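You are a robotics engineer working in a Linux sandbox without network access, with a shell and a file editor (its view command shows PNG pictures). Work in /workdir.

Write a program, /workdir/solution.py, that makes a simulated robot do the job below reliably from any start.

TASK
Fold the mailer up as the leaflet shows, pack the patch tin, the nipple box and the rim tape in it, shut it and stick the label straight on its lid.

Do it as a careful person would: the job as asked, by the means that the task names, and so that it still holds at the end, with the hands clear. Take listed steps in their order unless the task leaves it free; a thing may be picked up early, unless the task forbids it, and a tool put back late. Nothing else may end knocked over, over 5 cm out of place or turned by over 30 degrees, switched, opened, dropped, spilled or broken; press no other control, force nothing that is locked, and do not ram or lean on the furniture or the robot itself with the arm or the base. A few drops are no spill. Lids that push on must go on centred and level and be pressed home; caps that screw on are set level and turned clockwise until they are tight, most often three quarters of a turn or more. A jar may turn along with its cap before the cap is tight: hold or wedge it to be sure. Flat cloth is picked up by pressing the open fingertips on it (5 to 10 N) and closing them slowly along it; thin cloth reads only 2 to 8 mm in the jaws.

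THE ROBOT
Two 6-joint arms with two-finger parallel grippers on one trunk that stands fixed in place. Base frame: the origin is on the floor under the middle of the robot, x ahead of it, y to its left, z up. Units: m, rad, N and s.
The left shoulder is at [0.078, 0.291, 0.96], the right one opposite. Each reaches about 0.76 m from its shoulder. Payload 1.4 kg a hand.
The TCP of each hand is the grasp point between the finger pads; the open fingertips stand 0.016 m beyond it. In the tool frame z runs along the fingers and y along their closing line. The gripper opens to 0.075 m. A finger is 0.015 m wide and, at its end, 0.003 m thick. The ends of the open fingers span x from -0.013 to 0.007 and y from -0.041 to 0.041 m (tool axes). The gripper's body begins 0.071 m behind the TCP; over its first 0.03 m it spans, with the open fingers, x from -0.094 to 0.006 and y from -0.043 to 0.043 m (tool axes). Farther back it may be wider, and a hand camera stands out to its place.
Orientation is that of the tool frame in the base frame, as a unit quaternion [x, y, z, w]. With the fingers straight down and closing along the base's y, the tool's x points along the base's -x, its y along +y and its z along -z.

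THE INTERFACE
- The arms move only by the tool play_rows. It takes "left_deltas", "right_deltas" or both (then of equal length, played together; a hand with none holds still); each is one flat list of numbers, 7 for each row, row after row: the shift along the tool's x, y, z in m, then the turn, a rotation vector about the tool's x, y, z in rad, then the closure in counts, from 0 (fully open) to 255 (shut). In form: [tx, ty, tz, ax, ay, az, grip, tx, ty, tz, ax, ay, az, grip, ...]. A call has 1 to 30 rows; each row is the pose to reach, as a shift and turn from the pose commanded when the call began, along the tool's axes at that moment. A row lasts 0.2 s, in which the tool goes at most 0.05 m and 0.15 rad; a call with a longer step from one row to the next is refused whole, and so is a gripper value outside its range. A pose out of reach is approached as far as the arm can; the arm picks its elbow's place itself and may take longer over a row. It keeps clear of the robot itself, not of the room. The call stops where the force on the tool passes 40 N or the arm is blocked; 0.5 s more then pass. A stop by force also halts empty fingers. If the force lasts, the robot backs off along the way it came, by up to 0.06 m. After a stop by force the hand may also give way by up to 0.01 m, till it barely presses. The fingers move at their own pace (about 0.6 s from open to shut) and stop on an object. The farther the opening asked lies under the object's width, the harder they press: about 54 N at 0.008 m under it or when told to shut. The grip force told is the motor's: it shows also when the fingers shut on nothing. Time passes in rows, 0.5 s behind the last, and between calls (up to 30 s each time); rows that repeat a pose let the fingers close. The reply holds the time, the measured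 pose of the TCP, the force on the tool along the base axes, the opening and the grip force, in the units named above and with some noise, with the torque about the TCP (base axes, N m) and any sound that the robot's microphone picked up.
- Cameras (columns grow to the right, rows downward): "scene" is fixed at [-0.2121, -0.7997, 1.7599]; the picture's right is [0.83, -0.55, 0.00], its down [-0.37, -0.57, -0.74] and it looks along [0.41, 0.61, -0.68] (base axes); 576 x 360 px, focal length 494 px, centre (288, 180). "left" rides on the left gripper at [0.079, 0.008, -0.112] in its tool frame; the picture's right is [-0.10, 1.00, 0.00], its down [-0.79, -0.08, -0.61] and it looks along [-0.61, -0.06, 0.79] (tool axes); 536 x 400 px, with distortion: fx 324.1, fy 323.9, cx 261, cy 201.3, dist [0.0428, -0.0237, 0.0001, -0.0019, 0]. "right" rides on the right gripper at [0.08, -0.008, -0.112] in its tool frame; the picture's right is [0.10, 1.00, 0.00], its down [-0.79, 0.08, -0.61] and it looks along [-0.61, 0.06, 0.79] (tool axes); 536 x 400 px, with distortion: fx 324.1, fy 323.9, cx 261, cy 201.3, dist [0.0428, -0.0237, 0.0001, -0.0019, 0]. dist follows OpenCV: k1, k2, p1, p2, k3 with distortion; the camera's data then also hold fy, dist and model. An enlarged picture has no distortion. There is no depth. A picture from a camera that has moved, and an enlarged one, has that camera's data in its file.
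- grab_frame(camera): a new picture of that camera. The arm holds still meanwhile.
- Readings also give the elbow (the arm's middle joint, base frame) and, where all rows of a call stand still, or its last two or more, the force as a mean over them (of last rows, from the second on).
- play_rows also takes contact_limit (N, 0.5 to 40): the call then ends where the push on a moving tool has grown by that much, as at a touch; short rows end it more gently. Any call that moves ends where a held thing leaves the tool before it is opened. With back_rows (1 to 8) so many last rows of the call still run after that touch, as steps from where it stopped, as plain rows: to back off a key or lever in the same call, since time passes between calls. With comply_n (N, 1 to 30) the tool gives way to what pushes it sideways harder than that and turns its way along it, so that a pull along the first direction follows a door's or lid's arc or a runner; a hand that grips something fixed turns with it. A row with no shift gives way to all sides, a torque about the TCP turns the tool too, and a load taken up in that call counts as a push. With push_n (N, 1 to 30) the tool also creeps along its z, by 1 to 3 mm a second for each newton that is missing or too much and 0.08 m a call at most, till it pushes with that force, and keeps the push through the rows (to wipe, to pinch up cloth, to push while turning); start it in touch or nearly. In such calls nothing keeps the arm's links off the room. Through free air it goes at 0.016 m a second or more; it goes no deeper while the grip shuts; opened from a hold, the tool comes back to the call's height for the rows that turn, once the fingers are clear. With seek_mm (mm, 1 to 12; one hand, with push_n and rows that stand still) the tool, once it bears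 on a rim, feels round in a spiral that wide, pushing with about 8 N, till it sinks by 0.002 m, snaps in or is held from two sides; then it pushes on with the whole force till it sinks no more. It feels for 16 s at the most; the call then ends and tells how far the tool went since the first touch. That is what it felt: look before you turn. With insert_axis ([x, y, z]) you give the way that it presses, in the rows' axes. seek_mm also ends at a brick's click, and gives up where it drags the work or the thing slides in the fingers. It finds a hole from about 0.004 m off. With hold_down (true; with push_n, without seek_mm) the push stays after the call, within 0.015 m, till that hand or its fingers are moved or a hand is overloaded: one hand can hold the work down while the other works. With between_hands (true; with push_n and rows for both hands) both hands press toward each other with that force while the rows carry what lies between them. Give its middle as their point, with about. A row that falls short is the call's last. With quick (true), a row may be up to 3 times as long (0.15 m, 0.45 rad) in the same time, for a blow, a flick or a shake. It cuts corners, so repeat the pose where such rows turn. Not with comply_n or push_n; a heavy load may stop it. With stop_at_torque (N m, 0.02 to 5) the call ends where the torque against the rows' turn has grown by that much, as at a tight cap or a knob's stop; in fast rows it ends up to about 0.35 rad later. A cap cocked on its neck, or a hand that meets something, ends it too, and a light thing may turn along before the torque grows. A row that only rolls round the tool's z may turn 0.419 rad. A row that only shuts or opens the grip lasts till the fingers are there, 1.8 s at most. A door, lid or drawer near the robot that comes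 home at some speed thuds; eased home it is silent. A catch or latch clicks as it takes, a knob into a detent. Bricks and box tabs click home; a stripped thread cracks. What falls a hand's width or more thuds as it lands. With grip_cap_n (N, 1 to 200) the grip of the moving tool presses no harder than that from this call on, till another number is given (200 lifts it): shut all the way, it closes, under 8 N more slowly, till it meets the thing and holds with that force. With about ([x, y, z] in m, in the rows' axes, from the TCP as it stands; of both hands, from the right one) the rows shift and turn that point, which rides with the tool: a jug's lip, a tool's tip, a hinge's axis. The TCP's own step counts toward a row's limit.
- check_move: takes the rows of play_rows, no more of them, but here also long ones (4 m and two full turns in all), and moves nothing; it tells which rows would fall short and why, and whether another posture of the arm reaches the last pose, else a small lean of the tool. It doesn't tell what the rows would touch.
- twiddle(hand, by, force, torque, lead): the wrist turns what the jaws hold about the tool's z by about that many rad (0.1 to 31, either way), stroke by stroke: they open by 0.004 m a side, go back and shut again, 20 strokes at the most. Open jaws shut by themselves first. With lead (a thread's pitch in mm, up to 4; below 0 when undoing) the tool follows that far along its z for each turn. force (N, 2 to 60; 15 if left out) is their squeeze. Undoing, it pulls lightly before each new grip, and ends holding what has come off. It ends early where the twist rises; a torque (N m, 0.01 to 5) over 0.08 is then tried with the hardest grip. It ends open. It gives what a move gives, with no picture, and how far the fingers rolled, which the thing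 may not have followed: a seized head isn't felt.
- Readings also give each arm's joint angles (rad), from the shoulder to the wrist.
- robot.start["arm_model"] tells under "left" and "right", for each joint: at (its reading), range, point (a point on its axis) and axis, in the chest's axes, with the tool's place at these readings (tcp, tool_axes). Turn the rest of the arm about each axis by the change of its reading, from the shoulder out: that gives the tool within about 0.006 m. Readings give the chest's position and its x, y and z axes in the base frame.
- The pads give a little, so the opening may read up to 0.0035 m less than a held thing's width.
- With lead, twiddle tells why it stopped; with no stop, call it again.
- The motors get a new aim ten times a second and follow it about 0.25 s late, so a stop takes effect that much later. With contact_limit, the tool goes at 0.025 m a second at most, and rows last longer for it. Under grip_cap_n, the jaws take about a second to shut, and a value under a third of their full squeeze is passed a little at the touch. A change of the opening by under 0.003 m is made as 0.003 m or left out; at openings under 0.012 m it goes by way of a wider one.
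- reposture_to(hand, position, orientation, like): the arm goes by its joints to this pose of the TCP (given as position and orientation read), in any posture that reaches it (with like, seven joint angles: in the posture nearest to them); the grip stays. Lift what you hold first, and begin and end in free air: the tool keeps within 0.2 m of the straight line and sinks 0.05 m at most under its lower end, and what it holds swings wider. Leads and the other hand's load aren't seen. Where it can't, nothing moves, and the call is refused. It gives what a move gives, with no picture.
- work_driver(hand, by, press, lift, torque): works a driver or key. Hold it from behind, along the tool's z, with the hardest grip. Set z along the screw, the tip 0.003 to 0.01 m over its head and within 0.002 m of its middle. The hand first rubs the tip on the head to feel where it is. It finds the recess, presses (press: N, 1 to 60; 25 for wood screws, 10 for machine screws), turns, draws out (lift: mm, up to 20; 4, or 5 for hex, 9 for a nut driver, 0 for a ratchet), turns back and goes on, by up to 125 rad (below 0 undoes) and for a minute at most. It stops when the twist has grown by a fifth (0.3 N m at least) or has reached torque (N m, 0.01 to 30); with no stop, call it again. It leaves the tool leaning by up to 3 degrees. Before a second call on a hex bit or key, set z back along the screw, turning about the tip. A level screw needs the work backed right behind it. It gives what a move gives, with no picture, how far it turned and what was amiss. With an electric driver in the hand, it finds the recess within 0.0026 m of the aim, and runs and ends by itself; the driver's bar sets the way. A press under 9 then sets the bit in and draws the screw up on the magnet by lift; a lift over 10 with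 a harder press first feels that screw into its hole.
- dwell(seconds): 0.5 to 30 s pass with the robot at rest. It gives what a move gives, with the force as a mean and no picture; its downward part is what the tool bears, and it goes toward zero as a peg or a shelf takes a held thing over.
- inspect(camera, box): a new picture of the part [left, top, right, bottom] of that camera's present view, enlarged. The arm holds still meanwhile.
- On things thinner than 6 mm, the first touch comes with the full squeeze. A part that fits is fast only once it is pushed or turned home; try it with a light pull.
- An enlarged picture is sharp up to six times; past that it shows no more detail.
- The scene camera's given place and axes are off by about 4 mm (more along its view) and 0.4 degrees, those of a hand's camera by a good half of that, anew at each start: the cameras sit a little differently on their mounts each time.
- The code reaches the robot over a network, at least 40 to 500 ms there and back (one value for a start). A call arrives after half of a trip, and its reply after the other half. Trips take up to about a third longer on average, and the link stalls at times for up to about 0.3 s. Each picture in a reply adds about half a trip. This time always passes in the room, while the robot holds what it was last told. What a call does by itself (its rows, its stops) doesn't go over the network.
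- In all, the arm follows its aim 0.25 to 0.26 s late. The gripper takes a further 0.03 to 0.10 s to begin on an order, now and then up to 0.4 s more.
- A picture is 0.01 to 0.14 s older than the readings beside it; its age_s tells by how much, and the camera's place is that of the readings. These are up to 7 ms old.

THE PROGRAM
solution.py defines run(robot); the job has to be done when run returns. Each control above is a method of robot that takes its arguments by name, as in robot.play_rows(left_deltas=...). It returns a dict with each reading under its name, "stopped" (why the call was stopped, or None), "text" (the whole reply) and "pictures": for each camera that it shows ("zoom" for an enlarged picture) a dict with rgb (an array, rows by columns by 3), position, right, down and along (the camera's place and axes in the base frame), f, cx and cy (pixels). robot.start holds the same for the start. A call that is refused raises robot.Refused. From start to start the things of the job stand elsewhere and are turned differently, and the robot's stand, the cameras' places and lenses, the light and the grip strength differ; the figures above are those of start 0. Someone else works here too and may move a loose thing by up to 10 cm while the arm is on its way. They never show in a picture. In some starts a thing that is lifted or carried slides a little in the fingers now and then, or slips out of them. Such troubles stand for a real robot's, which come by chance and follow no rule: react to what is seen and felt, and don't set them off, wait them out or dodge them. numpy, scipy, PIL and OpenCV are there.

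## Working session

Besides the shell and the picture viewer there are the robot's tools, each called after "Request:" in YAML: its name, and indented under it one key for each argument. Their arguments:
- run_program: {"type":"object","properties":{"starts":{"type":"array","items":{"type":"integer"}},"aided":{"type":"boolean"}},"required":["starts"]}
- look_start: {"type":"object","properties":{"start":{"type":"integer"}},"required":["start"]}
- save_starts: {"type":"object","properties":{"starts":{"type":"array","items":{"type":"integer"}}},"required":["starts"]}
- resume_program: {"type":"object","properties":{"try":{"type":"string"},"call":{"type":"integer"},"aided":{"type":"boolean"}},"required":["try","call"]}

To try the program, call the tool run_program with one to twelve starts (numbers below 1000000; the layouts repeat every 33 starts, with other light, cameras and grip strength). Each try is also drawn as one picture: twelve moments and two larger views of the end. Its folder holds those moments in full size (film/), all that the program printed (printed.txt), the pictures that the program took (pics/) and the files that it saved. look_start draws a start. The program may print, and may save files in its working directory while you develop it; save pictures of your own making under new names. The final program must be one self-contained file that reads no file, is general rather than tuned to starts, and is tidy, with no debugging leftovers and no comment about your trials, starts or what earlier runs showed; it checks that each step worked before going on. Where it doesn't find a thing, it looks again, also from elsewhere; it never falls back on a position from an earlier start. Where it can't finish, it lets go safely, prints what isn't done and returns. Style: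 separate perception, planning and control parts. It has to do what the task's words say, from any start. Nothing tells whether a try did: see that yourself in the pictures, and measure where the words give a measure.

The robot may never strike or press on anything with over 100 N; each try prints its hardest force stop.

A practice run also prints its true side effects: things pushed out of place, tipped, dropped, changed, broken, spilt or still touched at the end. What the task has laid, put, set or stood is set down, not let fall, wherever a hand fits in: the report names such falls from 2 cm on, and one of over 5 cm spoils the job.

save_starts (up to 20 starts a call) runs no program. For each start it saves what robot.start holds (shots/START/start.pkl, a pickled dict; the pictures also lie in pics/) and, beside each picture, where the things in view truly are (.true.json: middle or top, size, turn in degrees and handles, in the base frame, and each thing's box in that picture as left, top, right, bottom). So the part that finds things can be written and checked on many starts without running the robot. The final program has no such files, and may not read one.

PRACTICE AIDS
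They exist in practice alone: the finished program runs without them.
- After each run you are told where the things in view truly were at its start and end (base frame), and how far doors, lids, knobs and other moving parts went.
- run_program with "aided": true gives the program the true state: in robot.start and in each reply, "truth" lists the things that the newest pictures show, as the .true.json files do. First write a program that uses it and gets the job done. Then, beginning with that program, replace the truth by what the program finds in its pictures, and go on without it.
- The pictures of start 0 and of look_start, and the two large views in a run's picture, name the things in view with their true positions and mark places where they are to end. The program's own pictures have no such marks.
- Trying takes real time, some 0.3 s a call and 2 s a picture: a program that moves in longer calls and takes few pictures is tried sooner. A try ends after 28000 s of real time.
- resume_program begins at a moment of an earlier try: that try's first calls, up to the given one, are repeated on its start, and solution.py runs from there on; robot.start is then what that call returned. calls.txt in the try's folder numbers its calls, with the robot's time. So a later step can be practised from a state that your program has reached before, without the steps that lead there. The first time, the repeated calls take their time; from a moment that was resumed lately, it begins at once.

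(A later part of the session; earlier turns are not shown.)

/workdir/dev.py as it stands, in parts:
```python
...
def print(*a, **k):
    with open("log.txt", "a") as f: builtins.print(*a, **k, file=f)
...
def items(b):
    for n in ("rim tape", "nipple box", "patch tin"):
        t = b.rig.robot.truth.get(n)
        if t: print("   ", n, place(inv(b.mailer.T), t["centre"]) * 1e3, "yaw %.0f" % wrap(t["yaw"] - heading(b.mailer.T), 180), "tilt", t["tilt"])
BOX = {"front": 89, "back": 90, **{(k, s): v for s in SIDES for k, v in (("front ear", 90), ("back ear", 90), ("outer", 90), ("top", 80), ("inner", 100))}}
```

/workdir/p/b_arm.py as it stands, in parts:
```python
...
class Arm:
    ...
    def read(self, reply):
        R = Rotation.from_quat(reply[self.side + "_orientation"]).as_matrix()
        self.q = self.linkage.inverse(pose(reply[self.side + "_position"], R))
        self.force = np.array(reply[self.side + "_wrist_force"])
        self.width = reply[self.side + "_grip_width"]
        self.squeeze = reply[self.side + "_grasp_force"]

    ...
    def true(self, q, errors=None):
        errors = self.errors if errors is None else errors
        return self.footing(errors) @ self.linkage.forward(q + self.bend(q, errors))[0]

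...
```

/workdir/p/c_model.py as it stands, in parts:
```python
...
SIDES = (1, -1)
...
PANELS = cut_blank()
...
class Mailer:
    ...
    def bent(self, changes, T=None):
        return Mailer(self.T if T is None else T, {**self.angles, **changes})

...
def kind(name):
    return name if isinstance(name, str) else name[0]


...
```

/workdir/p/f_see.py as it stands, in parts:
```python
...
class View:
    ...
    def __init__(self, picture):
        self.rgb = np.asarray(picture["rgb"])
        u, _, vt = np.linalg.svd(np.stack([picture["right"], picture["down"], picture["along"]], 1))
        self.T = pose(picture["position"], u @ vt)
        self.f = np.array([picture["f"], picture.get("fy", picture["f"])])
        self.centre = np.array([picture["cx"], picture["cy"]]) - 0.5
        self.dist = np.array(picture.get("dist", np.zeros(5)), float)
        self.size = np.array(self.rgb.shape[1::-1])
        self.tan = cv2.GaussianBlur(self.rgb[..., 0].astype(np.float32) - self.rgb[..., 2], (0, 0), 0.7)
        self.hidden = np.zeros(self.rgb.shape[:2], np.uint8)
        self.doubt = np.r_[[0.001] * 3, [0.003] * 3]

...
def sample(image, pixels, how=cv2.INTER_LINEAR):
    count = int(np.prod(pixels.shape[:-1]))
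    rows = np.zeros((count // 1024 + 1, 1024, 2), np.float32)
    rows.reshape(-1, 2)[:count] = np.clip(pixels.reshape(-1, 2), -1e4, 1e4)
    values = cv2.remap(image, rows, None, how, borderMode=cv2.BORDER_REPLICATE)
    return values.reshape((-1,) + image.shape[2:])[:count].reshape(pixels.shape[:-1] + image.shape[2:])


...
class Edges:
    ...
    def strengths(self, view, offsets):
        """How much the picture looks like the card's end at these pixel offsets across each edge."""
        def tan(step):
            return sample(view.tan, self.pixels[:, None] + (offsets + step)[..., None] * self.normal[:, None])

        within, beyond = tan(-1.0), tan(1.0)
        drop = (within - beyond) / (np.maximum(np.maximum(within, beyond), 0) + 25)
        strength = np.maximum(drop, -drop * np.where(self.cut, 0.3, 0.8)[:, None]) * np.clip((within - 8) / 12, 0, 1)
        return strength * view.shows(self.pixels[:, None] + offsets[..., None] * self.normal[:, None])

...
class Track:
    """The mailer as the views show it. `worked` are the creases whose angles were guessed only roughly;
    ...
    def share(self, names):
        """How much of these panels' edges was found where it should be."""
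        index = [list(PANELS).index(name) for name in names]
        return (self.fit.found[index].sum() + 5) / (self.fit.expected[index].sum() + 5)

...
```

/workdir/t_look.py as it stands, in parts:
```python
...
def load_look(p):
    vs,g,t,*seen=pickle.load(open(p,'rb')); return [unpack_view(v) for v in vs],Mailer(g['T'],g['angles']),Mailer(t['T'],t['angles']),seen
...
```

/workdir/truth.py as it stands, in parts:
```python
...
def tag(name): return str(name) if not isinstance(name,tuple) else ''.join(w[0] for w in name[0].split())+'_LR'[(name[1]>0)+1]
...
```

```bash
cd /workdir && cat dev.py b.sh; for f in x/g1.py x/h6.py x/k1.py x/k2.py x/m7.py x/m10.py x/lsh.py; do echo "#### $f"; cat $f; done
```

```text
import pickle, time
np.set_printoptions(precision=1, suppress=True, linewidth=200)
exec(open('/workdir/truth.py').read())
class Spy:
    def __init__(self, robot):
        self._r = robot; self.start = robot.start; self.Refused = robot.Refused; self.n = 0; self.truth = {}; self.last = []; self.t = 0
        self._note(robot.start)
    def _note(self, r):
        if r.get("pictures") and r.get("truth") is not None:
            self.last = r["truth"]
            for t in self.last: self.truth[t["name"]] = t
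        self.t = r.get("time", self.t)
    def __getattr__(self, name):
        def call(**kw):
            r = getattr(self._r, name)(**kw); self.n += 1; self._note(r)
            if r.get("stopped") and name != "check_move": print(f"  [{self.n}] stopped:", r["stopped"])
            if name in ("play_rows", "reposture_to", "dwell"):
                for l in r["text"].split("\n"):
                    if not l.startswith(("left_", "right_", "time:", "chest ", "left joints allow", "right joints allow", "stopped", "stops so far")): print(f"  [{self.n}] TEXT", l[:300])
            return r
        return call
def freeze(o, seen=None):
    seen = {} if seen is None else seen
    if id(o) in seen: return ("@", id(o))
    if isinstance(o, Spy) or type(o).__name__ == "Dummy": return ("robot",)
    if type(o).__name__ in globals() and hasattr(o, "__dict__") and not isinstance(o, type):
        seen[id(o)] = o
        return ("obj", id(o), type(o).__name__, freeze(o.__dict__, seen))
    if isinstance(o, dict): return ("dict", [(freeze(k, seen), freeze(v, seen)) for k, v in o.items()])
    if isinstance(o, (list, tuple)): return (type(o).__name__, [freeze(v, seen) for v in o])
    return ("val", o)
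def thaw(f, robot, seen=None):
    seen = {} if seen is None else seen
    k = f[0]
    if k == "@": return seen[f[1]]
    if k == "robot": return robot
    if k == "val": return f[1]
    if k == "obj":
        cls = globals()["Job" if f[2] in ("Bench",) and "Job" in globals() else f[2]]
        o = seen[f[1]] = cls.__new__(cls); o.__dict__.update(thaw(f[3], robot, seen)); return o
    if k == "dict": return {thaw(a, robot, seen): thaw(b, robot, seen) for a, b in f[1]}
    return (list if k == "list" else tuple)(thaw(v, robot, seen) for v in f[1])
def save(b, name):
    pickle.dump((b.rig.robot.n, freeze(b)), open(name + ".pkl", "wb")); print("SAVED", name, "after call", b.rig.robot.n, "t=%.0f" % b.rig.robot.t)
def restore(robot, path):
    n, f = pickle.load(open(path if path[0] == "/" else "/workdir/runs/" + path, "rb")); robot.n = n
    return thaw(f, robot)
NSHOT = [0]
def shot(b, label, at=None, w=0.2, arm=None):
    """Picture for me; returns the true mailer."""
    NSHOT[0] += 1
    at = place(b.mailer.T, np.array([0, 0, 0.04]) if at is None else np.array(at) * MM)
    v = b.eyes.hand(arm) if arm else b.eyes.scene(at[None], w * 0.62)
    cv2.imwrite(f"s{NSHOT[0]:02d}_{label}.png", v.rgb[:, :, ::-1])
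    t = true_mailer(b.rig.robot.last, b.mailer)
    listed = {crease_of(x["name"]) for x in b.rig.robot.last if "now" in x}
    print(f"  [{b.rig.robot.n}] {label}: true", " ".join(f"{tag(c)}={t[c]:.0f}" for c in CREASES if c in listed and abs(t[c]) > 2), show(t, 999))
    return t
def state(b, arm, label="", point=TIP):
    Mi = inv(b.mailer.T); tip = lambda T: place(Mi @ T, point) * 1e3
    print(f"  [{b.rig.robot.n}] {label} {arm.side[0]} tip", tip(arm.at), "aim-at", tip(arm.aim) - tip(arm.at), "F", Mi[:3, :3] @ arm.force, "w %.1f sq %.0f" % (arm.width * 1e3, arm.squeeze))
def pack_view(v):
    d = dict(v.__dict__); d.pop("tan"); d["rgb"] = cv2.imencode(".png", v.rgb)[1]; d["hidden"] = cv2.imencode(".png", v.hidden)[1]; return d
def unpack_view(d):
    v = View.__new__(View); v.__dict__.update(d); v.rgb = cv2.imdecode(d["rgb"], 1); v.hidden = cv2.imdecode(d["hidden"], 0)
    v.tan = cv2.GaussianBlur(v.rgb[..., 0].astype(np.float32) - v.rgb[..., 2], (0, 0), 0.7); return v
class Job(Folder):
    def look(self, *worked):
        spy, guess = self.rig.robot, self.mailer; spy.truth = {}
        super().look(*worked); NSHOT[0] += 1
        cv2.imwrite(f"s{NSHOT[0]:02d}_look.png", self.views[0].rgb[:, :, ::-1])
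        true = {crease_of(x["name"]): x["now"] for x in spy.truth.values() if "now" in x and x["name"].startswith("mailer")}
        pickle.dump(([pack_view(v) for v in self.views], guess.__dict__, self.mailer.__dict__, true, worked), open(f"s{NSHOT[0]:02d}_look.look", "wb"))
        wrong = {c: v for c, v in true.items() if abs(v - self.mailer[c]) > 4}
        print(f"[{spy.n}] t={spy.t:.0f} s{NSHOT[0]}:", show(self.mailer, 3), "%.2f" % self.track.share(PANELS), "WRONG " + " ".join(f"{tag(c)}={v:.0f}" for c, v in wrong.items()) if wrong else "")
        if AID: self.mailer = self.mailer.bent({**{c: guess[c] for c in CREASES if c not in worked or abs(guess[c] - self.mailer[c]) > 15}, **true})
        self.views = self.track = None
AID = True; VERBOSE = False
def begin(robot):
    b = Job(Spy(robot)); b.survey(); b.debug = None
    tr = b.rig.robot.start["truth"]; P = [t for t in tr if t["name"] == "mailer"][0]["centre"]
    b.start_no = min(range(33), key=lambda n: norm(np.subtract([t for t in layout(n) if t["name"] == "mailer"][0]["centre"], P)))
    b.space.things = true_points(layout(b.start_no)); print("layout", b.start_no, "misfit %.2f" % b.misfit)
    return b
def auto(robot, name):
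    """The newest saved state of this name for the start that the robot is in."""
    import glob
    robot = Spy(robot); eye = np.array(robot.start["pictures"]["zoom"]["position"])
    for p in sorted(glob.glob(f"/workdir/runs/*/{name}.pkl"), reverse=True):
        b = restore(robot, p)
        if norm(b.eyes.wide.T[:3, 3] - eye) < 1e-3:
            b.start_no = int(p.split("start")[1].split("/")[0]); print("from", p)
            b.planner, b.holder = Planner(b.space, b.rig.arms), None
            for a in b.rig.arms: a.trail = []; a.load = None
            b.rig.sounds = []
            if not hasattr(b.space, "front"): b.space.front = getattr(b, "front", None) or b.mailer.points()[:, 0].min()
            return b
def layout(n):
    import json
    out = {}
    for c in ("scene", "left", "right"):
        d = json.load(open(f"/workdir/shots/{n % 33}/pics/000_{c}.true.json"))
        for t in (d if isinstance(d, list) else d["things"]): out[t["name"]] = t
    return list(out.values())
def keep(b, name):
    b.eyes.scene(b.mailer.points()); save(b, name)
def desc(s): return '%s %s %s room %.0f' % (s.arm.side, tag(s.panel), [round(v, 3) if abs(v) < 1 else round(v) for v in s.x.tolist()], s.room * 1e3)
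def tell(what, s): print(what, desc(s), show(s.shapes[s.stages.index("back") if "back" in s.stages else -1]) if what in ("shove", "lead") else "")
import builtins, traceback
def print(*a, **k):
    with open("log.txt", "a") as f: builtins.print(*a, **k, file=f)
def guarded(f):
    def run(robot):
        t0 = time.time()
        try: f(robot)
        except Exception as e: print(traceback.format_exc()[-900:]); builtins.print("FAILED", repr(e))
        builtins.print("real %.0f s, cpu %.0f s" % (time.time() - t0, time.process_time()))
    return run

def items(b):
    for n in ("rim tape", "nipple box", "patch tin"):
        t = b.rig.robot.truth.get(n)
        if t: print("   ", n, place(inv(b.mailer.T), t["centre"]) * 1e3, "yaw %.0f" % wrap(t["yaw"] - heading(b.mailer.T), 180), "tilt", t["tilt"])
BOX = {"front": 89, "back": 90, **{(k, s): v for s in SIDES for k, v in (("front ear", 90), ("back ear", 90), ("outer", 90), ("top", 80), ("inner", 100))}}
#!/bin/bash
cd /workdir; cat p/[a-y]_*.py dev.py "$@" > solution.py; python3 -m py_compile solution.py
#### x/g1.py

@guarded
def run(robot):
    b = begin(robot); b.look(); keep(b, "cal")
    b.raise_front(); keep(b, "front")
    b.raise_back(); keep(b, "walls")
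    b.turn_ears_in(); keep(b, "ears")
#### x/h6.py

@guarded
def run(robot):
    b = auto(robot, "roll1"); b.mailer.angles.update({"front": 88, "back": 88, ("front ear", 1): 90, ("back ear", 1): 90}); b.look()
    b.roll_sides(); b.look(); keep(b, "roll2")
#### x/k1.py

@guarded
def run(robot):
    global VERBOSE
    b = auto(robot, "roll2"); b.mailer.angles.update(BOX)
    SP = true_spares(layout(15)); b.space.things["tray"] = tray_rim(layout(15))
    for sp in SP:
        b.space.things.pop(sp.name, None)
        b.space.things.update({o.name: o.points() for o in SP[SP.index(sp) + 1:]})
        s = b.planned(partial(Planner.pack, spare=sp), (0.36, -0.03, -90)); b.space.things[sp.name] = sp.points()
        b.transfer(s, sp); b.look(); b.mailer.angles.update(BOX); items(b)
    keep(b, "packed")
    b.lead(b.planned(Planner.flap_fold, (0.385, -0.11, -90)), 3); b.mailer.angles.update(BOX); keep(b, "flap")
    VERBOSE = True
    for side in SIDES:
        b.crimp(b.planned(partial(Planner.crimp, wing=("wing", side), angle=160), (0.38, 0, -90))); b.mailer.angles.update(BOX)
    keep(b, "wings")
    b.tuck(b.planned(Planner.tuck, (0.38, 0, -90))); keep(b, "tucked")
#### x/k2.py

@guarded
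def run(robot):
    global VERBOSE
    b = auto(robot, "packed"); b.mailer.angles.update(BOX); wish = (0.385, -0.11, -90)
    for side in SIDES:
        wing = ("wing", side); VERBOSE = False
        b.lead(b.planned(partial(Planner.wing_fold, wing=wing), wish), 1); b.mailer.angles.update(BOX)
        VERBOSE = True
        b.crimp(b.planned(partial(Planner.crimp, wing=wing, angle=160), wish)); b.mailer.angles.update(BOX)
    keep(b, "wings")
    b.lead(b.planned(Planner.flap_fold, wish), 3); b.mailer.angles.update(BOX); keep(b, "flap")
    b.tuck(b.planned(Planner.tuck, (0.38, 0, -90))); keep(b, "tucked")
#### x/m7.py

def lshot(b, label, P, arm=None, w=0.09):
    NSHOT[0] += 1
    v = b.eyes.hand(arm) if arm else b.eyes.scene(P[None], w)
    cv2.imwrite(f"s{NSHOT[0]:02d}_{label}.png", v.rgb[:, :, ::-1])
    t = [t for t in b.rig.robot.last if t["name"] == "label"]
    if t and not arm:
        t = t[0]; Mi = inv(b.mailer.T)
        print("  ", label, place(Mi, t["centre"]) * 1e3, "yaw %.1f" % wrap(t["yaw"] - heading(b.mailer.T)), t["tilt"], t["foot_top_z"], [x["now"] for x in b.rig.robot.last if x["name"].endswith("lid") and "now" in x])
@guarded
def run(robot):
    b = auto(robot, "tucked"); rig = b.rig; L, R = rig.arms
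    b.mailer.angles.update(BOX); b.mailer.angles.update({"lid": 90, "flap": 90})
    lab = true_label(layout(b.start_no)); b.space.things["feeder"] = feeder_points(lab)
    s = b.planner.labelling(b.mailer, lab, [-1]); print(desc(s)); A = s.arm; B = rig.other(A)
    def both(name, hand=True):
        state(b, A, name)
        if hand: lshot(b, name, None, A)
        lshot(b, name, place(A.at, TIP), w=0.11)
    b.reach(s); rig.trim(A, s["in"][0], 0.001); both("in")
    rig.move(A, s["take"][0], speed=0.03); off = rig.trim(A, s["take"][0]); both("take")
    rig.grip(A, 0, grip_cap_n=30); rig.wait(1); both("shut")
    for k, T in enumerate(s["peel"]):
        rig.move(A, off @ T, speed=0.02, spin=0.2); both("peel%d" % k, k > 1)
        if A.force[2] < -14: return
    keep(b, "peeled")
    A.load = apply(inv(s["lay"][-1]) @ label_place(b.mailer), vec(*rim_points(SQUARE * LABEL, 0.02)[0].T, 0))
    b.go(A, s["above"][0]); A.load = None
    off = rig.trim(A, s["above"][0]); both("above"); lshot(b, "aboveB", None, B)
    rig.move(A, off @ s["above"][1], speed=0.03); off = rig.trim(A, s["above"][1]); both("near"); lshot(b, "nearB", None, B)
    keep(b, "near")
    for k, T in enumerate(s["lay"]):
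        rig.move(A, off @ T, speed=0.02, spin=0.2); off = rig.trim(A, T); both("lay%d" % k); 
    lshot(b, "layB", None, B)
    keep(b, "laid")
    rig.grip(A, 0.008); both("open")
    rig.move(A, off @ s["out"], speed=0.02); both("out")
    b.look(); lshot(b, "end", place(b.mailer.T, [0, 0, 0.07]))
    keep(b, "left")
#### x/m10.py
@guarded
def run(robot):
    b = auto(robot, "laid"); rig = b.rig; A, B = rig.arms
    lab = b.mailer.T @ shift(-0.004, -0.001, 0.0735) @ turn(EZ, 1.6); b.planner.need = 0
    def both(name, hand=False):
        state(b, A, name); state(b, B, name)
        if hand: lshot(b, name, None, A)
        lshot(b, name, lab[:3, 3], w=0.11)
    b.holder = A
    s = b.planner.taps(b.mailer, lab, [(0.033, 0)], 90, 0.012, [B], b.others(B)); b.reach(s)
    off = rig.trim(B, s["in"][0]); d = s["down"][0]
    rig.move(B, off @ d, off @ B.pushing(d, -6 * EZ), speed=0.03); both("held")
    rig.grip(A, 0.008); both("open")
    T = A.aim
    for k in (5, 10, 15, 20, 25, 30, 40, 55):
        rig.move(A, T @ shift(z=-k * MM), speed=0.02); both("out%d" % k, k in (15, 30, 40))
        if norm(A.force) > 15: break
    rig.move(B, off @ d, off @ s["in"][0]); b.holder = None; b.rest(A); both("free")
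    for spots, way, opening in (([(0.017, 0), (-0.017, 0), (0.017, 0.03), (-0.017, 0.03), (0.017, -0.03), (-0.017, -0.03)], 0, 0.03),):
        s = b.planner.taps(b.mailer, lab, spots, way, opening); arm = s.arm; b.reach(s); off = rig.trim(arm, s["in"][0])
        for a, d in zip(s["in"], s["down"]):
            rig.move(arm, off @ a, off @ d, off @ arm.pushing(d, -6 * EZ), speed=0.04); state(b, arm, "tap")
            rig.move(arm, off @ d, off @ a); lshot(b, "tapped", lab[:3, 3], w=0.11)
    b.look(); lshot(b, "end", lab[:3, 3], w=0.09); lshot(b, "end", None, A); lshot(b, "end", None, B)
    keep(b, "done")
#### x/lsh.py

def lshot(b, label, P, arm=None, w=0.09):
    NSHOT[0] += 1
    v = b.eyes.hand(arm) if arm else b.eyes.scene(P[None], w)
    cv2.imwrite(f"s{NSHOT[0]:02d}_{label}.png", v.rgb[:, :, ::-1])
    t = [t for t in b.rig.robot.last if t["name"] == "label"]
    if t and not arm:
        t = t[0]; Mi = inv(b.mailer.T)
        print("  ", label, place(Mi, t["centre"]) * 1e3, "yaw %.1f" % wrap(t["yaw"] - heading(b.mailer.T)), t["tilt"], t["foot_top_z"], [x["now"] for x in b.rig.robot.last if x["name"].endswith("lid") and "now" in x])
```

```bash
cd /workdir && cat truth.py off.py t_c.py t_look.py t_j.py t_k.py sv.py lg.sh; ls runs | tr '\n' ' '
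```

```text
FLAT={'mailer':{'centre':(0,0)},'front wall':{'centre':(0,-92.9),'pivot':(0,-56.5)},'back wall':{'centre':(0,92.9),'pivot':(0,56.5)},'lid':{'centre':(0,183.8),'pivot':(0,129.2)}}
for sd_,sg in (('left',-1),('right',1)):
    for n_,d_ in {'front ear':{'centre':(110.1,-91.7),'pivot':(84.8,-93.8)},'back ear':{'centre':(110.1,91.7),'pivot':(84.8,93.8)},'outer wall':{'centre':(125.05,0),'pivot':(88.3,0)},'wall top':{'centre':(164.7,0),'pivot':(161.3,0)},'inner wall':{'centre':(204.15,0),'pivot':(168,0)}}.items():
        FLAT[sd_+' '+n_]={k:(sg*v[0],v[1]) for k,v in d_.items()}
def crease_of(name):
    n=name.replace('mailer ',''); side={'left':-1,'right':1}.get(n.split()[0])
    if side: n=n.split(' ',1)[1]
    n={'front wall':'front','back wall':'back','outer wall':'outer','wall top':'top','inner wall':'inner','lid wing':'wing','tuck flap':'flap','lid flap':'flap'}.get(n,n)
    return (n,side) if side else n
def true_mailer(truth, last=None):
    """Mailer from a truth list (angles not listed are kept from `last`)."""
    ang=dict(last.angles) if last else dict.fromkeys(CREASES,0.0)
    for t in truth:
        if 'now' in t and t['name'].startswith('mailer'): ang[crease_of(t['name'])]=t['now']
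    fr=Mailer(np.eye(4),ang).frames(); A,B=[],[]
    for t in truth:
        n=t['name'].replace('mailer ','')
        for k,v in FLAT.get(n,{}).items():
            c='base' if n=='mailer' else crease_of(t['name'])
            if k in t and (k=='pivot' or all(abs(ang[x])<3 for x in lineage(c))):
                A.append(place(fr[c]@inv(PANELS[c].flat),vec(*v,0)*MM)[:2]); B.append(t[k][:2])
    if len(A)<3:
        t=[t for t in truth if t['name']=='mailer']
        return Mailer(shift(*t[0]['centre'][:2],0.7315)@turn(EZ,t[0]['yaw']) if t else last.T,ang)
    A,B=np.array(A),np.array(B); a,b=A-A.mean(0),B-B.mean(0)
    th=np.degrees(np.arctan2((a[:,0]*b[:,1]-a[:,1]*b[:,0]).sum(),(a*b).sum())); R=turn(EZ,th)
    return Mailer(shift(*(B.mean(0)-R[:2,:2]@A.mean(0)),0.7315)@R,ang)
def tag(name): return str(name) if not isinstance(name,tuple) else ''.join(w[0] for w in name[0].split())+'_LR'[(name[1]>0)+1]
def show(m, least=0.6):
    return f"at {m.T[0,3]*1e3:.1f},{m.T[1,3]*1e3:.1f},{heading(m.T)+90:.1f} "+" ".join(f"{tag(k)}={v:.0f}" for k,v in m.angles.items() if abs(v)>least)
def draw(view, m, T=None, scale=1):
    im=cv2.resize(view.rgb[:,:,::-1],None,fx=scale,fy=scale,interpolation=cv2.INTER_CUBIC); e=Edges(m,view,view.T if T is None else T)
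    h=cv2.resize(view.hidden,None,fx=scale,fy=scale,interpolation=cv2.INTER_NEAREST)>0; im[h]=(im[h]*0.7+[70,0,0]).astype(np.uint8)
    miss,w=e.match(view,np.maximum(1.5*e.scale,1.5))
    for p,ww,c in zip(e.pixels,w,e.cut): cv2.circle(im,tuple(((p+.5)*scale*4-2).astype(int)),4,(0,0,255) if ww==0 else (0,255,0) if c else (255,255,0),-1,cv2.LINE_AA,2)
    return im
def true_things(truth):
    """Poses (on the table) of tray and feeder from a truth list."""
    d={t['name']:t for t in truth}; out={}
    P=np.array([d[n]['centre'][:2] for n in ('patch tin','nipple box','rim tape')]); ax=np.linalg.svd(P-P.mean(0))[2][0]
    out['tray']=shift(*P.mean(0),0.73)@turn(EZ,np.degrees(np.arctan2(ax[1],ax[0])))
    if 'label' in d: out['feeder']=shift(*d['label']['centre'][:2],0.73)@turn(EZ,d['label']['yaw'])@shift(0,0.037,0)
    return out
def true_points(truth):
    t=true_things(truth); out={'tray':block_points(t['tray'],(0.24,0.12,0.02))}
    if 'feeder' in t: out['feeder']=np.vstack([block_points(t['feeder'],(0.12,0.118,0.075)),block_points(t['feeder']@shift(0,-0.037,0.074),(0.1,0.092,0.001))])
    return out

def true_spares(truth):
    d={t['name']:t for t in truth}; out=spares()
    for sp in out: t=d[sp.name]; sp.T=shift(*t['centre'][:2],t['foot_top_z'][0])@turn(EZ,t['yaw'])
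    return out
def tray_rim(truth):
    return apply(true_things(truth)['tray'],vec(*rim_points(np.array([(1,1),(-1,1),(-1,-1),(1,-1)])*[0.12,0.06],0.01)[0].T,0.012))
def true_label(truth):
    t=[t for t in truth if t['name']=='label'][0]; return shift(*t['centre'])@turn(EZ,t['yaw'])
import glob, pickle, sys, time, json
for f in sorted(glob.glob("/workdir/p/[a-y]_*.py")): exec(open(f).read())
np.set_printoptions(precision=3, suppress=True, linewidth=200)
class Dummy:
    def __init__(s, n=3): s.start = pickle.load(open(f'/workdir/shots/{n}/start.pkl', 'rb')); s.n = 0
exec(open('/workdir/dev.py').read()); del print; np.set_printoptions(precision=3)
import tools
def pic(p): return View(tools.load(p))
def truth_of(n):
    out={}
    for c in ('scene','left','right'):
        d=json.load(open(f'/workdir/shots/{n}/pics/000_{c}.true.json'))
        for t in (d if isinstance(d,list) else d['things']): out[t['name']]=t
    return list(out.values())
exec(open('/workdir/off.py').read())
b=restore(Dummy(),'028_start3/placed.pkl'); L,R=b.rig.arms; b.space.things={}
for a in (L,R): a.aim_q=a.solve(pose([0.22,0.42*a.sign,0.99],axes(-EZ,-EX)))
def M(x,y,yaw,ang={}): return Mailer(shift(x,y,0.7315)@turn(EZ,yaw-90.)).bent(ang)
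POSES=[(0.36,0,0),(0.38,0,0),(0.33,0.05,-12),(0.36,0.09,3),(0.37,0.05,6),(0.35,0.04,-9)]
def why(options,arms=None,top=2):
    for arm in arms or (L,R):
        res=[]
        for st in options:
            tot=np.ones(len(st.stations[0][1])); parts=[]
            for stage,T,op,sh in st.stations:
                q=arm.solve(T); card=sh.parted(st.touched)[1]; card=card[card[:,2]>0.735]
                p=np.stack([arm.linkage.room(q)*0.12,b.space.own_margin(arm,q,T,op),b.space.arm_margin(arm,q,T,op,card),b.space.arm_margin(arm,q,T,op,sh.parted(st.touched)[0],False)]); parts.append(p)
            parts=np.array(parts); tot=parts.min((0,1))
            for i in np.argsort(-tot)[:top]: res.append((tot[i],st,i,parts[:,:,i]))
        for t,st,i,p in sorted(res,key=lambda r:-r[0])[:top]:
            k,j=np.unravel_index(p.argmin(),p.shape); q=arm.solve(st.stations[k][1][i]); lim=np.minimum(q-arm.linkage.limits[:,0],arm.linkage.limits[:,1]-q); lim[2]=min(lim[2],(q[2]-.25)/2); lim[4]-=.15
            print('    ',arm.side,tag(st.touched[0]),(np.array([g[i] for g in st.grips])).round() if hasattr(st,'grips') else i,'%.0f'%(t*1e3),['joint%d'%lim.argmin(),'table/stand','card','touched'][j],'at',st.stations[k][0],show(st.stations[k][3])[12:], '| mins',(p.min(0)*1e3).round())
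b.planner=PL=Planner(b.space,b.rig.arms); b.space.front=0.2
def say(f,*a):
    t0=time.time(); s=f(*a)
    print('  ',desc(s) if s else 'none','| '+desc(s.hold) if s and s.hold else '','%.1fs'%(time.time()-t0)); return s
def near(st,i,arm):
    for stage,T,op,sh in st.stations:
        best=(9,)
        for n in PANELS:
            if n in st.touched: continue
            P=sh.parted([n])[0]; P=P[P[:,2]>0.735]
            if not len(P): continue
            l=apply(inv(T[i]),P); d=np.minimum(body_distance(l,op),finger_distance(l,op)); k=d.argmin()
            if d[k]<best[0]: best=(d[k],tag(n),(l[k]*1e3).round(),(place(inv(sh.T),P[k])*1e3).round())
        print(stage,'%.0f'%(best[0]*1e3),best[1:],'tip',(place(inv(sh.T)@T[i],TIP)*1e3).round())
def why(make,bounds,arm,other=None):
    s=search(b.space,arm,make,bounds,other); explain(s,other); return s
def explain(s,other=None):
    arm=s.arm; rows=[]
    for stage,T,op,sh in zip(s.stages,s.poses,s.openings,s.shapes):
        q=arm.solve(T); lim=np.minimum(q-arm.linkage.limits[:,0],arm.linkage.limits[:,1]-q); lim[2]=min(lim[2],(q[2]-.25)/2); lim[4]-=.15
        c=[(arm.linkage.room(q)*0.12-1e-6,'joint%d'%lim.argmin()),(b.space.own_margin(arm,q,T,op),'own')]
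        for n in PANELS:
            P=sh.parted([n])[0]; t=n in s.strokes.touched; P=P if t else P[P[:,2]>0.735]
            if len(P): c.append((b.space.arm_margin(arm,q,T,op,P,not t),tag(n)))
        for n,P in b.space.things.items(): c.append((b.space.arm_margin(arm,q,T,op,P),n))
        if other is not None: c.append((b.space.arm_margin(arm,q,T,op,other)-0.018,'other'))
        c.sort(); rows+=[(v,f'{n}@{stage}{len(rows)//2}') for v,n in c[:2]]
    seen={}
    for v,n in sorted(rows): seen.setdefault(n.split('@')[0],f'{n} {v*1e3:.0f}')
    print('   ',desc(s),'cost %.3f'%np.broadcast_to(s.strokes.cost,len(s.strokes.stations[0][1]))[s.index],list(seen.values())[:4])
exec(open('/workdir/off.py').read())
def load_look(p):
    vs,g,t,*seen=pickle.load(open(p,'rb')); return [unpack_view(v) for v in vs],Mailer(g['T'],g['angles']),Mailer(t['T'],t['angles']),seen
def sheet(rows,path='v/a.png',w=520):
    h=int(w*0.72); cv2.imwrite(path,np.vstack([np.hstack([cv2.resize(im,(w,h),interpolation=cv2.INTER_AREA) for im in r]) for r in rows]))
exec(open('/workdir/off.py').read())
H={'rim tape':0.75,'nipple box':0.751,'patch tin':0.75,'label':0.805}
for n in range(int(sys.argv[1]),int(sys.argv[2])):
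    rig=Rig(Dummy(n)); eyes=Eyes(rig); out=[]
    for cam in ('scene','right','left'):
        v=View(rig.robot.start['pictures'][cam])
        if cam=='scene':
            for a in rig.arms: v.hide(arm_parts(a,a.q,a.width),0.008)
        else:
            a=getattr(rig,cam); v.hide([apply(a.linkage.forward(a.q)[0],p) for p in hand_parts(OPEN)[:5]])
        d=json.load(open(f'/workdir/shots/{n}/pics/000_{cam}.true.json')); d={t['name']:t for t in (d if isinstance(d,list) else d['things'])}
        for name,pat in PATTERNS.items():
            sg=1 if name=='label' else -1
            if cam==('right' if sg>0 else 'left'): continue
            t0=time.time(); T,sc=pat.find([v],pat.area(vec(0.45,0.38*sg,H[name]),(0.27,0.27))); 
            if name in d and 'box' in d[name]:
                bx=np.array(d[name]['box']); c=v.at_height((bx[:2]+bx[2:])/2-0.5,d[name]['centre'][2]); e=norm((T[:3,3]-c)[:2])*1e3
                out.append('%s:%s %.2f %s'%(cam[0],name[0],sc,'%.0f/%.0f'%(e,wrap(heading(T)-d[name]['yaw'],180 if sg<0 else 360)*(name[0]!='r')) if e<25 else 'XX'))
            else: out.append('%s:%s %.2f --'%(cam[0],name[0],sc))
    print(n,' | '.join(out),'%.1fs'%(time.time()-t0),flush=True)
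exec(open('/workdir/t_look.py').read())
fs=sorted(glob.glob('runs/0[3-7]*/*.look')); fs=[f for f in fs if f[5:8]>='039'][int(sys.argv[1])::2]
rnd=np.random.default_rng(int(sys.argv[1]))
def firm_of(m):
    f={}
    for s in SIDES:
        if m['inner',s]>85: f.update({k:v for k,v in BOX.items() if isinstance(k,str) or k[1]==s})
    return f
for f in fs:
    vs,g,t,rest=load_look(f); true,worked=rest if len(rest)==2 else (rest[0],())
    firm=firm_of(g.bent(true)); firm={k:v for k,v in firm.items() if k not in worked} if not any(kind(w)=='inner' for w in worked) else {k:v for k,v in firm.items() if not isinstance(k,str) and ('inner',k[1]) not in worked}
    t0=time.time(); a=Track(g,vs,worked,firm); t1=time.time()-t0
    ang=rnd.uniform(0,6.3); d=rnd.uniform(0.04,0.1); g2=g.bent({},shift(d*np.cos(ang),d*np.sin(ang))@g.T@turn(EZ,rnd.uniform(-30,30)))
    sh=Fit(g2,vs,doubts(0.005,2,3),(7,5,3,2,1.5,1.2)); 
    t0=time.time(); c=Track(g2,vs,worked,firm)
    wrong=lambda m:' '.join(f'{tag(k)}={m[k]:.0f}/{v:.0f}' for k,v in true.items() if abs(v-m[k])>5)
    print(f[5:-10].replace('_start','s'),'%.2f %.1fs'%(a.share(PANELS),t1),wrong(a.mailer),'|| lost %.2f -> %.2f'%(sh.found.sum()/max(1,sh.expected.sum()),c.share(PANELS)),'%.0fmm'%(gap(a.mailer.T,c.mailer.T)[0]*1e3),'%.1fs'%(time.time()-t0),flush=True)
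import sys,glob,os
from tools import *
run=sorted(glob.glob('runs/*'),key=lambda p:int(os.path.basename(p).split('_')[0]))[-1] if len(sys.argv)<2 or sys.argv[1]=='-' else sys.argv[1]
pats=sys.argv[2].split(',') if len(sys.argv)>2 else ['s*.png']
fs=[f for p in pats for f in sorted(glob.glob(run+'/'+p))]
fs=[f for f in fs if '/000_' not in f]
cols=int(sys.argv[3]) if len(sys.argv)>3 else 3
w=int(sys.argv[4]) if len(sys.argv)>4 else 480
grid(fs,'v/a.png',cols=cols,size=(w,int(w*0.66))); print(run,len(fs))
#!/bin/bash
# lg.sh run start [filter]
for s in $2; do echo "== $1 start $s"; grep -v '^  File\|^    \|^Traceback\|^$' runs/$1_start$s/log.txt | grep -E "${3:-.}" | cut -c1-${4:-170}; done
003_start1 004_start1 005_start3 005_start7 006_start1 006_start11 006_start9 007_start3 008_start3 009_start3 010_start3 011_start3 012_start3 013_start3 014_start3 015_start3 016_start3 017_start3 018_start3 019_start3 020_start3 021_start3 022_start3 023_start3 024_start3 025_start3 026_start15 026_start2 026_start28 026_start3 027_start3 028_start3 029_start3 030_start3 031_start3 032_start3 033_start3 034_start3 035_start3 036_start0 036_start15 036_start23 036_start28 036_start4 036_start6 037_start6 038_start6 039_start0 039_start15 039_start23 039_start4 040_start6 041_start15 042_start15 043_start15 044_start15 045_start15 046_start15 047_start15 048_start15 049_start15 050_start15 051_start15 052_start15 053_start15 054_start15 055_start15 056_start23 057_start23 058_start23 059_start23 060_start23 061_start23 062_start15 063_start15 064_start23 065_start15 066_start15 067_start15 068_start15 069_start15 070_start15 
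```

```bash
cd /workdir && export OMP_NUM_THREADS=1 OPENBLAS_NUM_THREADS=1 && cat > t_k.py <<'EOF'
exec(open('/workdir/t_look.py').read())
fs=sorted(glob.glob('runs/*/*.look')); fs=[f for f in fs if f[5:8]>=(sys.argv[2] if len(sys.argv)>2 else '039')][int(sys.argv[1])::2]
def firm_of(m):
    f={}
    for s in SIDES:
        if m['inner',s]>85: f.update({k:v for k,v in BOX.items() if isinstance(k,str) or k[1]==s})
    return f
nb=0;sh=[]
for f in fs:
    vs,g,t,rest=load_look(f); true,worked=rest if len(rest)==2 else (rest[0],())
    firm=firm_of(g.bent(true)); firm={k:v for k,v in firm.items() if k not in worked} if not any(kind(w)=='inner' for w in worked) else {k:v for k,v in firm.items() if not isinstance(k,str) and ('inner',k[1]) not in worked}
    t0=time.time(); a=Track(g,vs,worked,firm); t1=time.time()-t0
    wrong=' '.join(f'{tag(k)}={a.mailer[k]:.0f}/{v:.0f}' for k,v in true.items() if abs(v-a.mailer[k])>6 and k not in firm)
    sh.append(a.share(PANELS))
    if wrong: nb+=1; print(f[5:-10].replace('_start','s'),'%.2f %.1fs'%(a.share(PANELS),t1),wrong,flush=True)
print(len(fs),'looks',nb,'with errors; share mean %.2f min %.2f'%(np.mean(sh),min(sh)))
EOF
(python3 t_k.py 0 > /tmp/k0.txt & python3 t_k.py 1 > /tmp/k1.txt; wait); cat /tmp/k0.txt /tmp/k1.txt
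python3 - <<'EOF'
import re
s=open('/workdir/p/f_see.py').read()
s=s.replace('''        self.tan = cv2.GaussianBlur(self.rgb[..., 0].astype(np.float32) - self.rgb[..., 2], (0, 0), 0.7)
''','''        red, _, blue = cv2.split(cv2.GaussianBlur(self.rgb.astype(np.float32), (0, 0), 0.7))
        self.tan, self.warmth = red - blue, (red - blue) / (red + 10)
''')
s=s.replace('''        def tan(step):
            return sample(view.tan, self.pixels[:, None] + (offsets + step)[..., None] * self.normal[:, None])

        within, beyond = tan(-1.0), tan(1.0)
        drop = (within - beyond) / (np.maximum(np.maximum(within, beyond), 0) + 25)
        strength = np.maximum(drop, -drop * np.where(self.cut, 0.3, 0.8)[:, None]) * np.clip((within - 8) / 12, 0, 1)
''','''        def across(image, step):
            return sample(image, self.pixels[:, None] + (offsets + step)[..., None] * self.normal[:, None])

        within, beyond = across(view.tan, -1), across(view.tan, 1)
        drop = (within - beyond) / (np.maximum(np.maximum(within, beyond), 0) + 25)
        shaded = np.clip((across(view.warmth, -1.5) / across(view.warmth, 1.5).clip(0.05) - 0.65) / 0.25, 0.3, 1)
        strength = np.maximum(drop, -drop * np.where(self.cut[:, None], shaded, 0.8)) * np.clip((within - 8) / 12, 0, 1)
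''')
open('/workdir/p/f_see.py','w').write(s)
s=open('/workdir/dev.py').read()
s=s.replace('''d.pop("tan"); d["rgb"]''','''d.pop("tan"); d.pop("warmth"); d["rgb"]''')
s=s.replace('''    v.tan = cv2.GaussianBlur(v.rgb[..., 0].astype(np.float32) - v.rgb[..., 2], (0, 0), 0.7); return v''','''    red, _, blue = cv2.split(cv2.GaussianBlur(v.rgb.astype(np.float32), (0, 0), 0.7)); v.tan, v.warmth = red - blue, (red - blue) / (red + 10); return v''')
open('/workdir/dev.py','w').write(s)
EOF
echo AFTER; (python3 t_k.py 0 > /tmp/k0.txt & python3 t_k.py 1 > /tmp/k1.txt; wait); cat /tmp/k0.txt /tmp/k1.txt
```

```text
042s15/s02 0.68 2.0s beL=40/83
043s15/s14 0.58 4.6s feL=75/82 feR=-1/81
045s15/s02 0.53 4.1s feL=74/82
046s15/s02 0.60 4.3s feR=-5/81 beL=75/81
047s15/s02 0.62 4.3s feR=-5/81
35 looks 5 with errors; share mean 0.70 min 0.53
039s15/s16 0.73 2.4s beL=71/81
039s15/s20 0.76 2.7s feL=-1/51
042s15/s04 0.71 1.5s beL=75/83
043s15/s33 0.54 7.3s iR=53/68 tR=51/33 feR=73/84
045s15/s21 0.55 6.5s beR=91/81
046s15/s21 0.42 6.8s tR=98/53 iR=94/42
048s15/s02 0.64 4.3s feR=-5/81
34 looks 7 with errors; share mean 0.70 min 0.42
AFTER
055s15/s15 0.58 4.2s lid=85/92
35 looks 1 with errors; share mean 0.74 min 0.56
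043s15/s33 0.56 6.4s iR=76/68 tR=77/33 oR=75/51 feR=4/84 beR=70/81
046s15/s21 0.67 5.2s tR=46/53
34 looks 2 with errors; share mean 0.75 min 0.56
```

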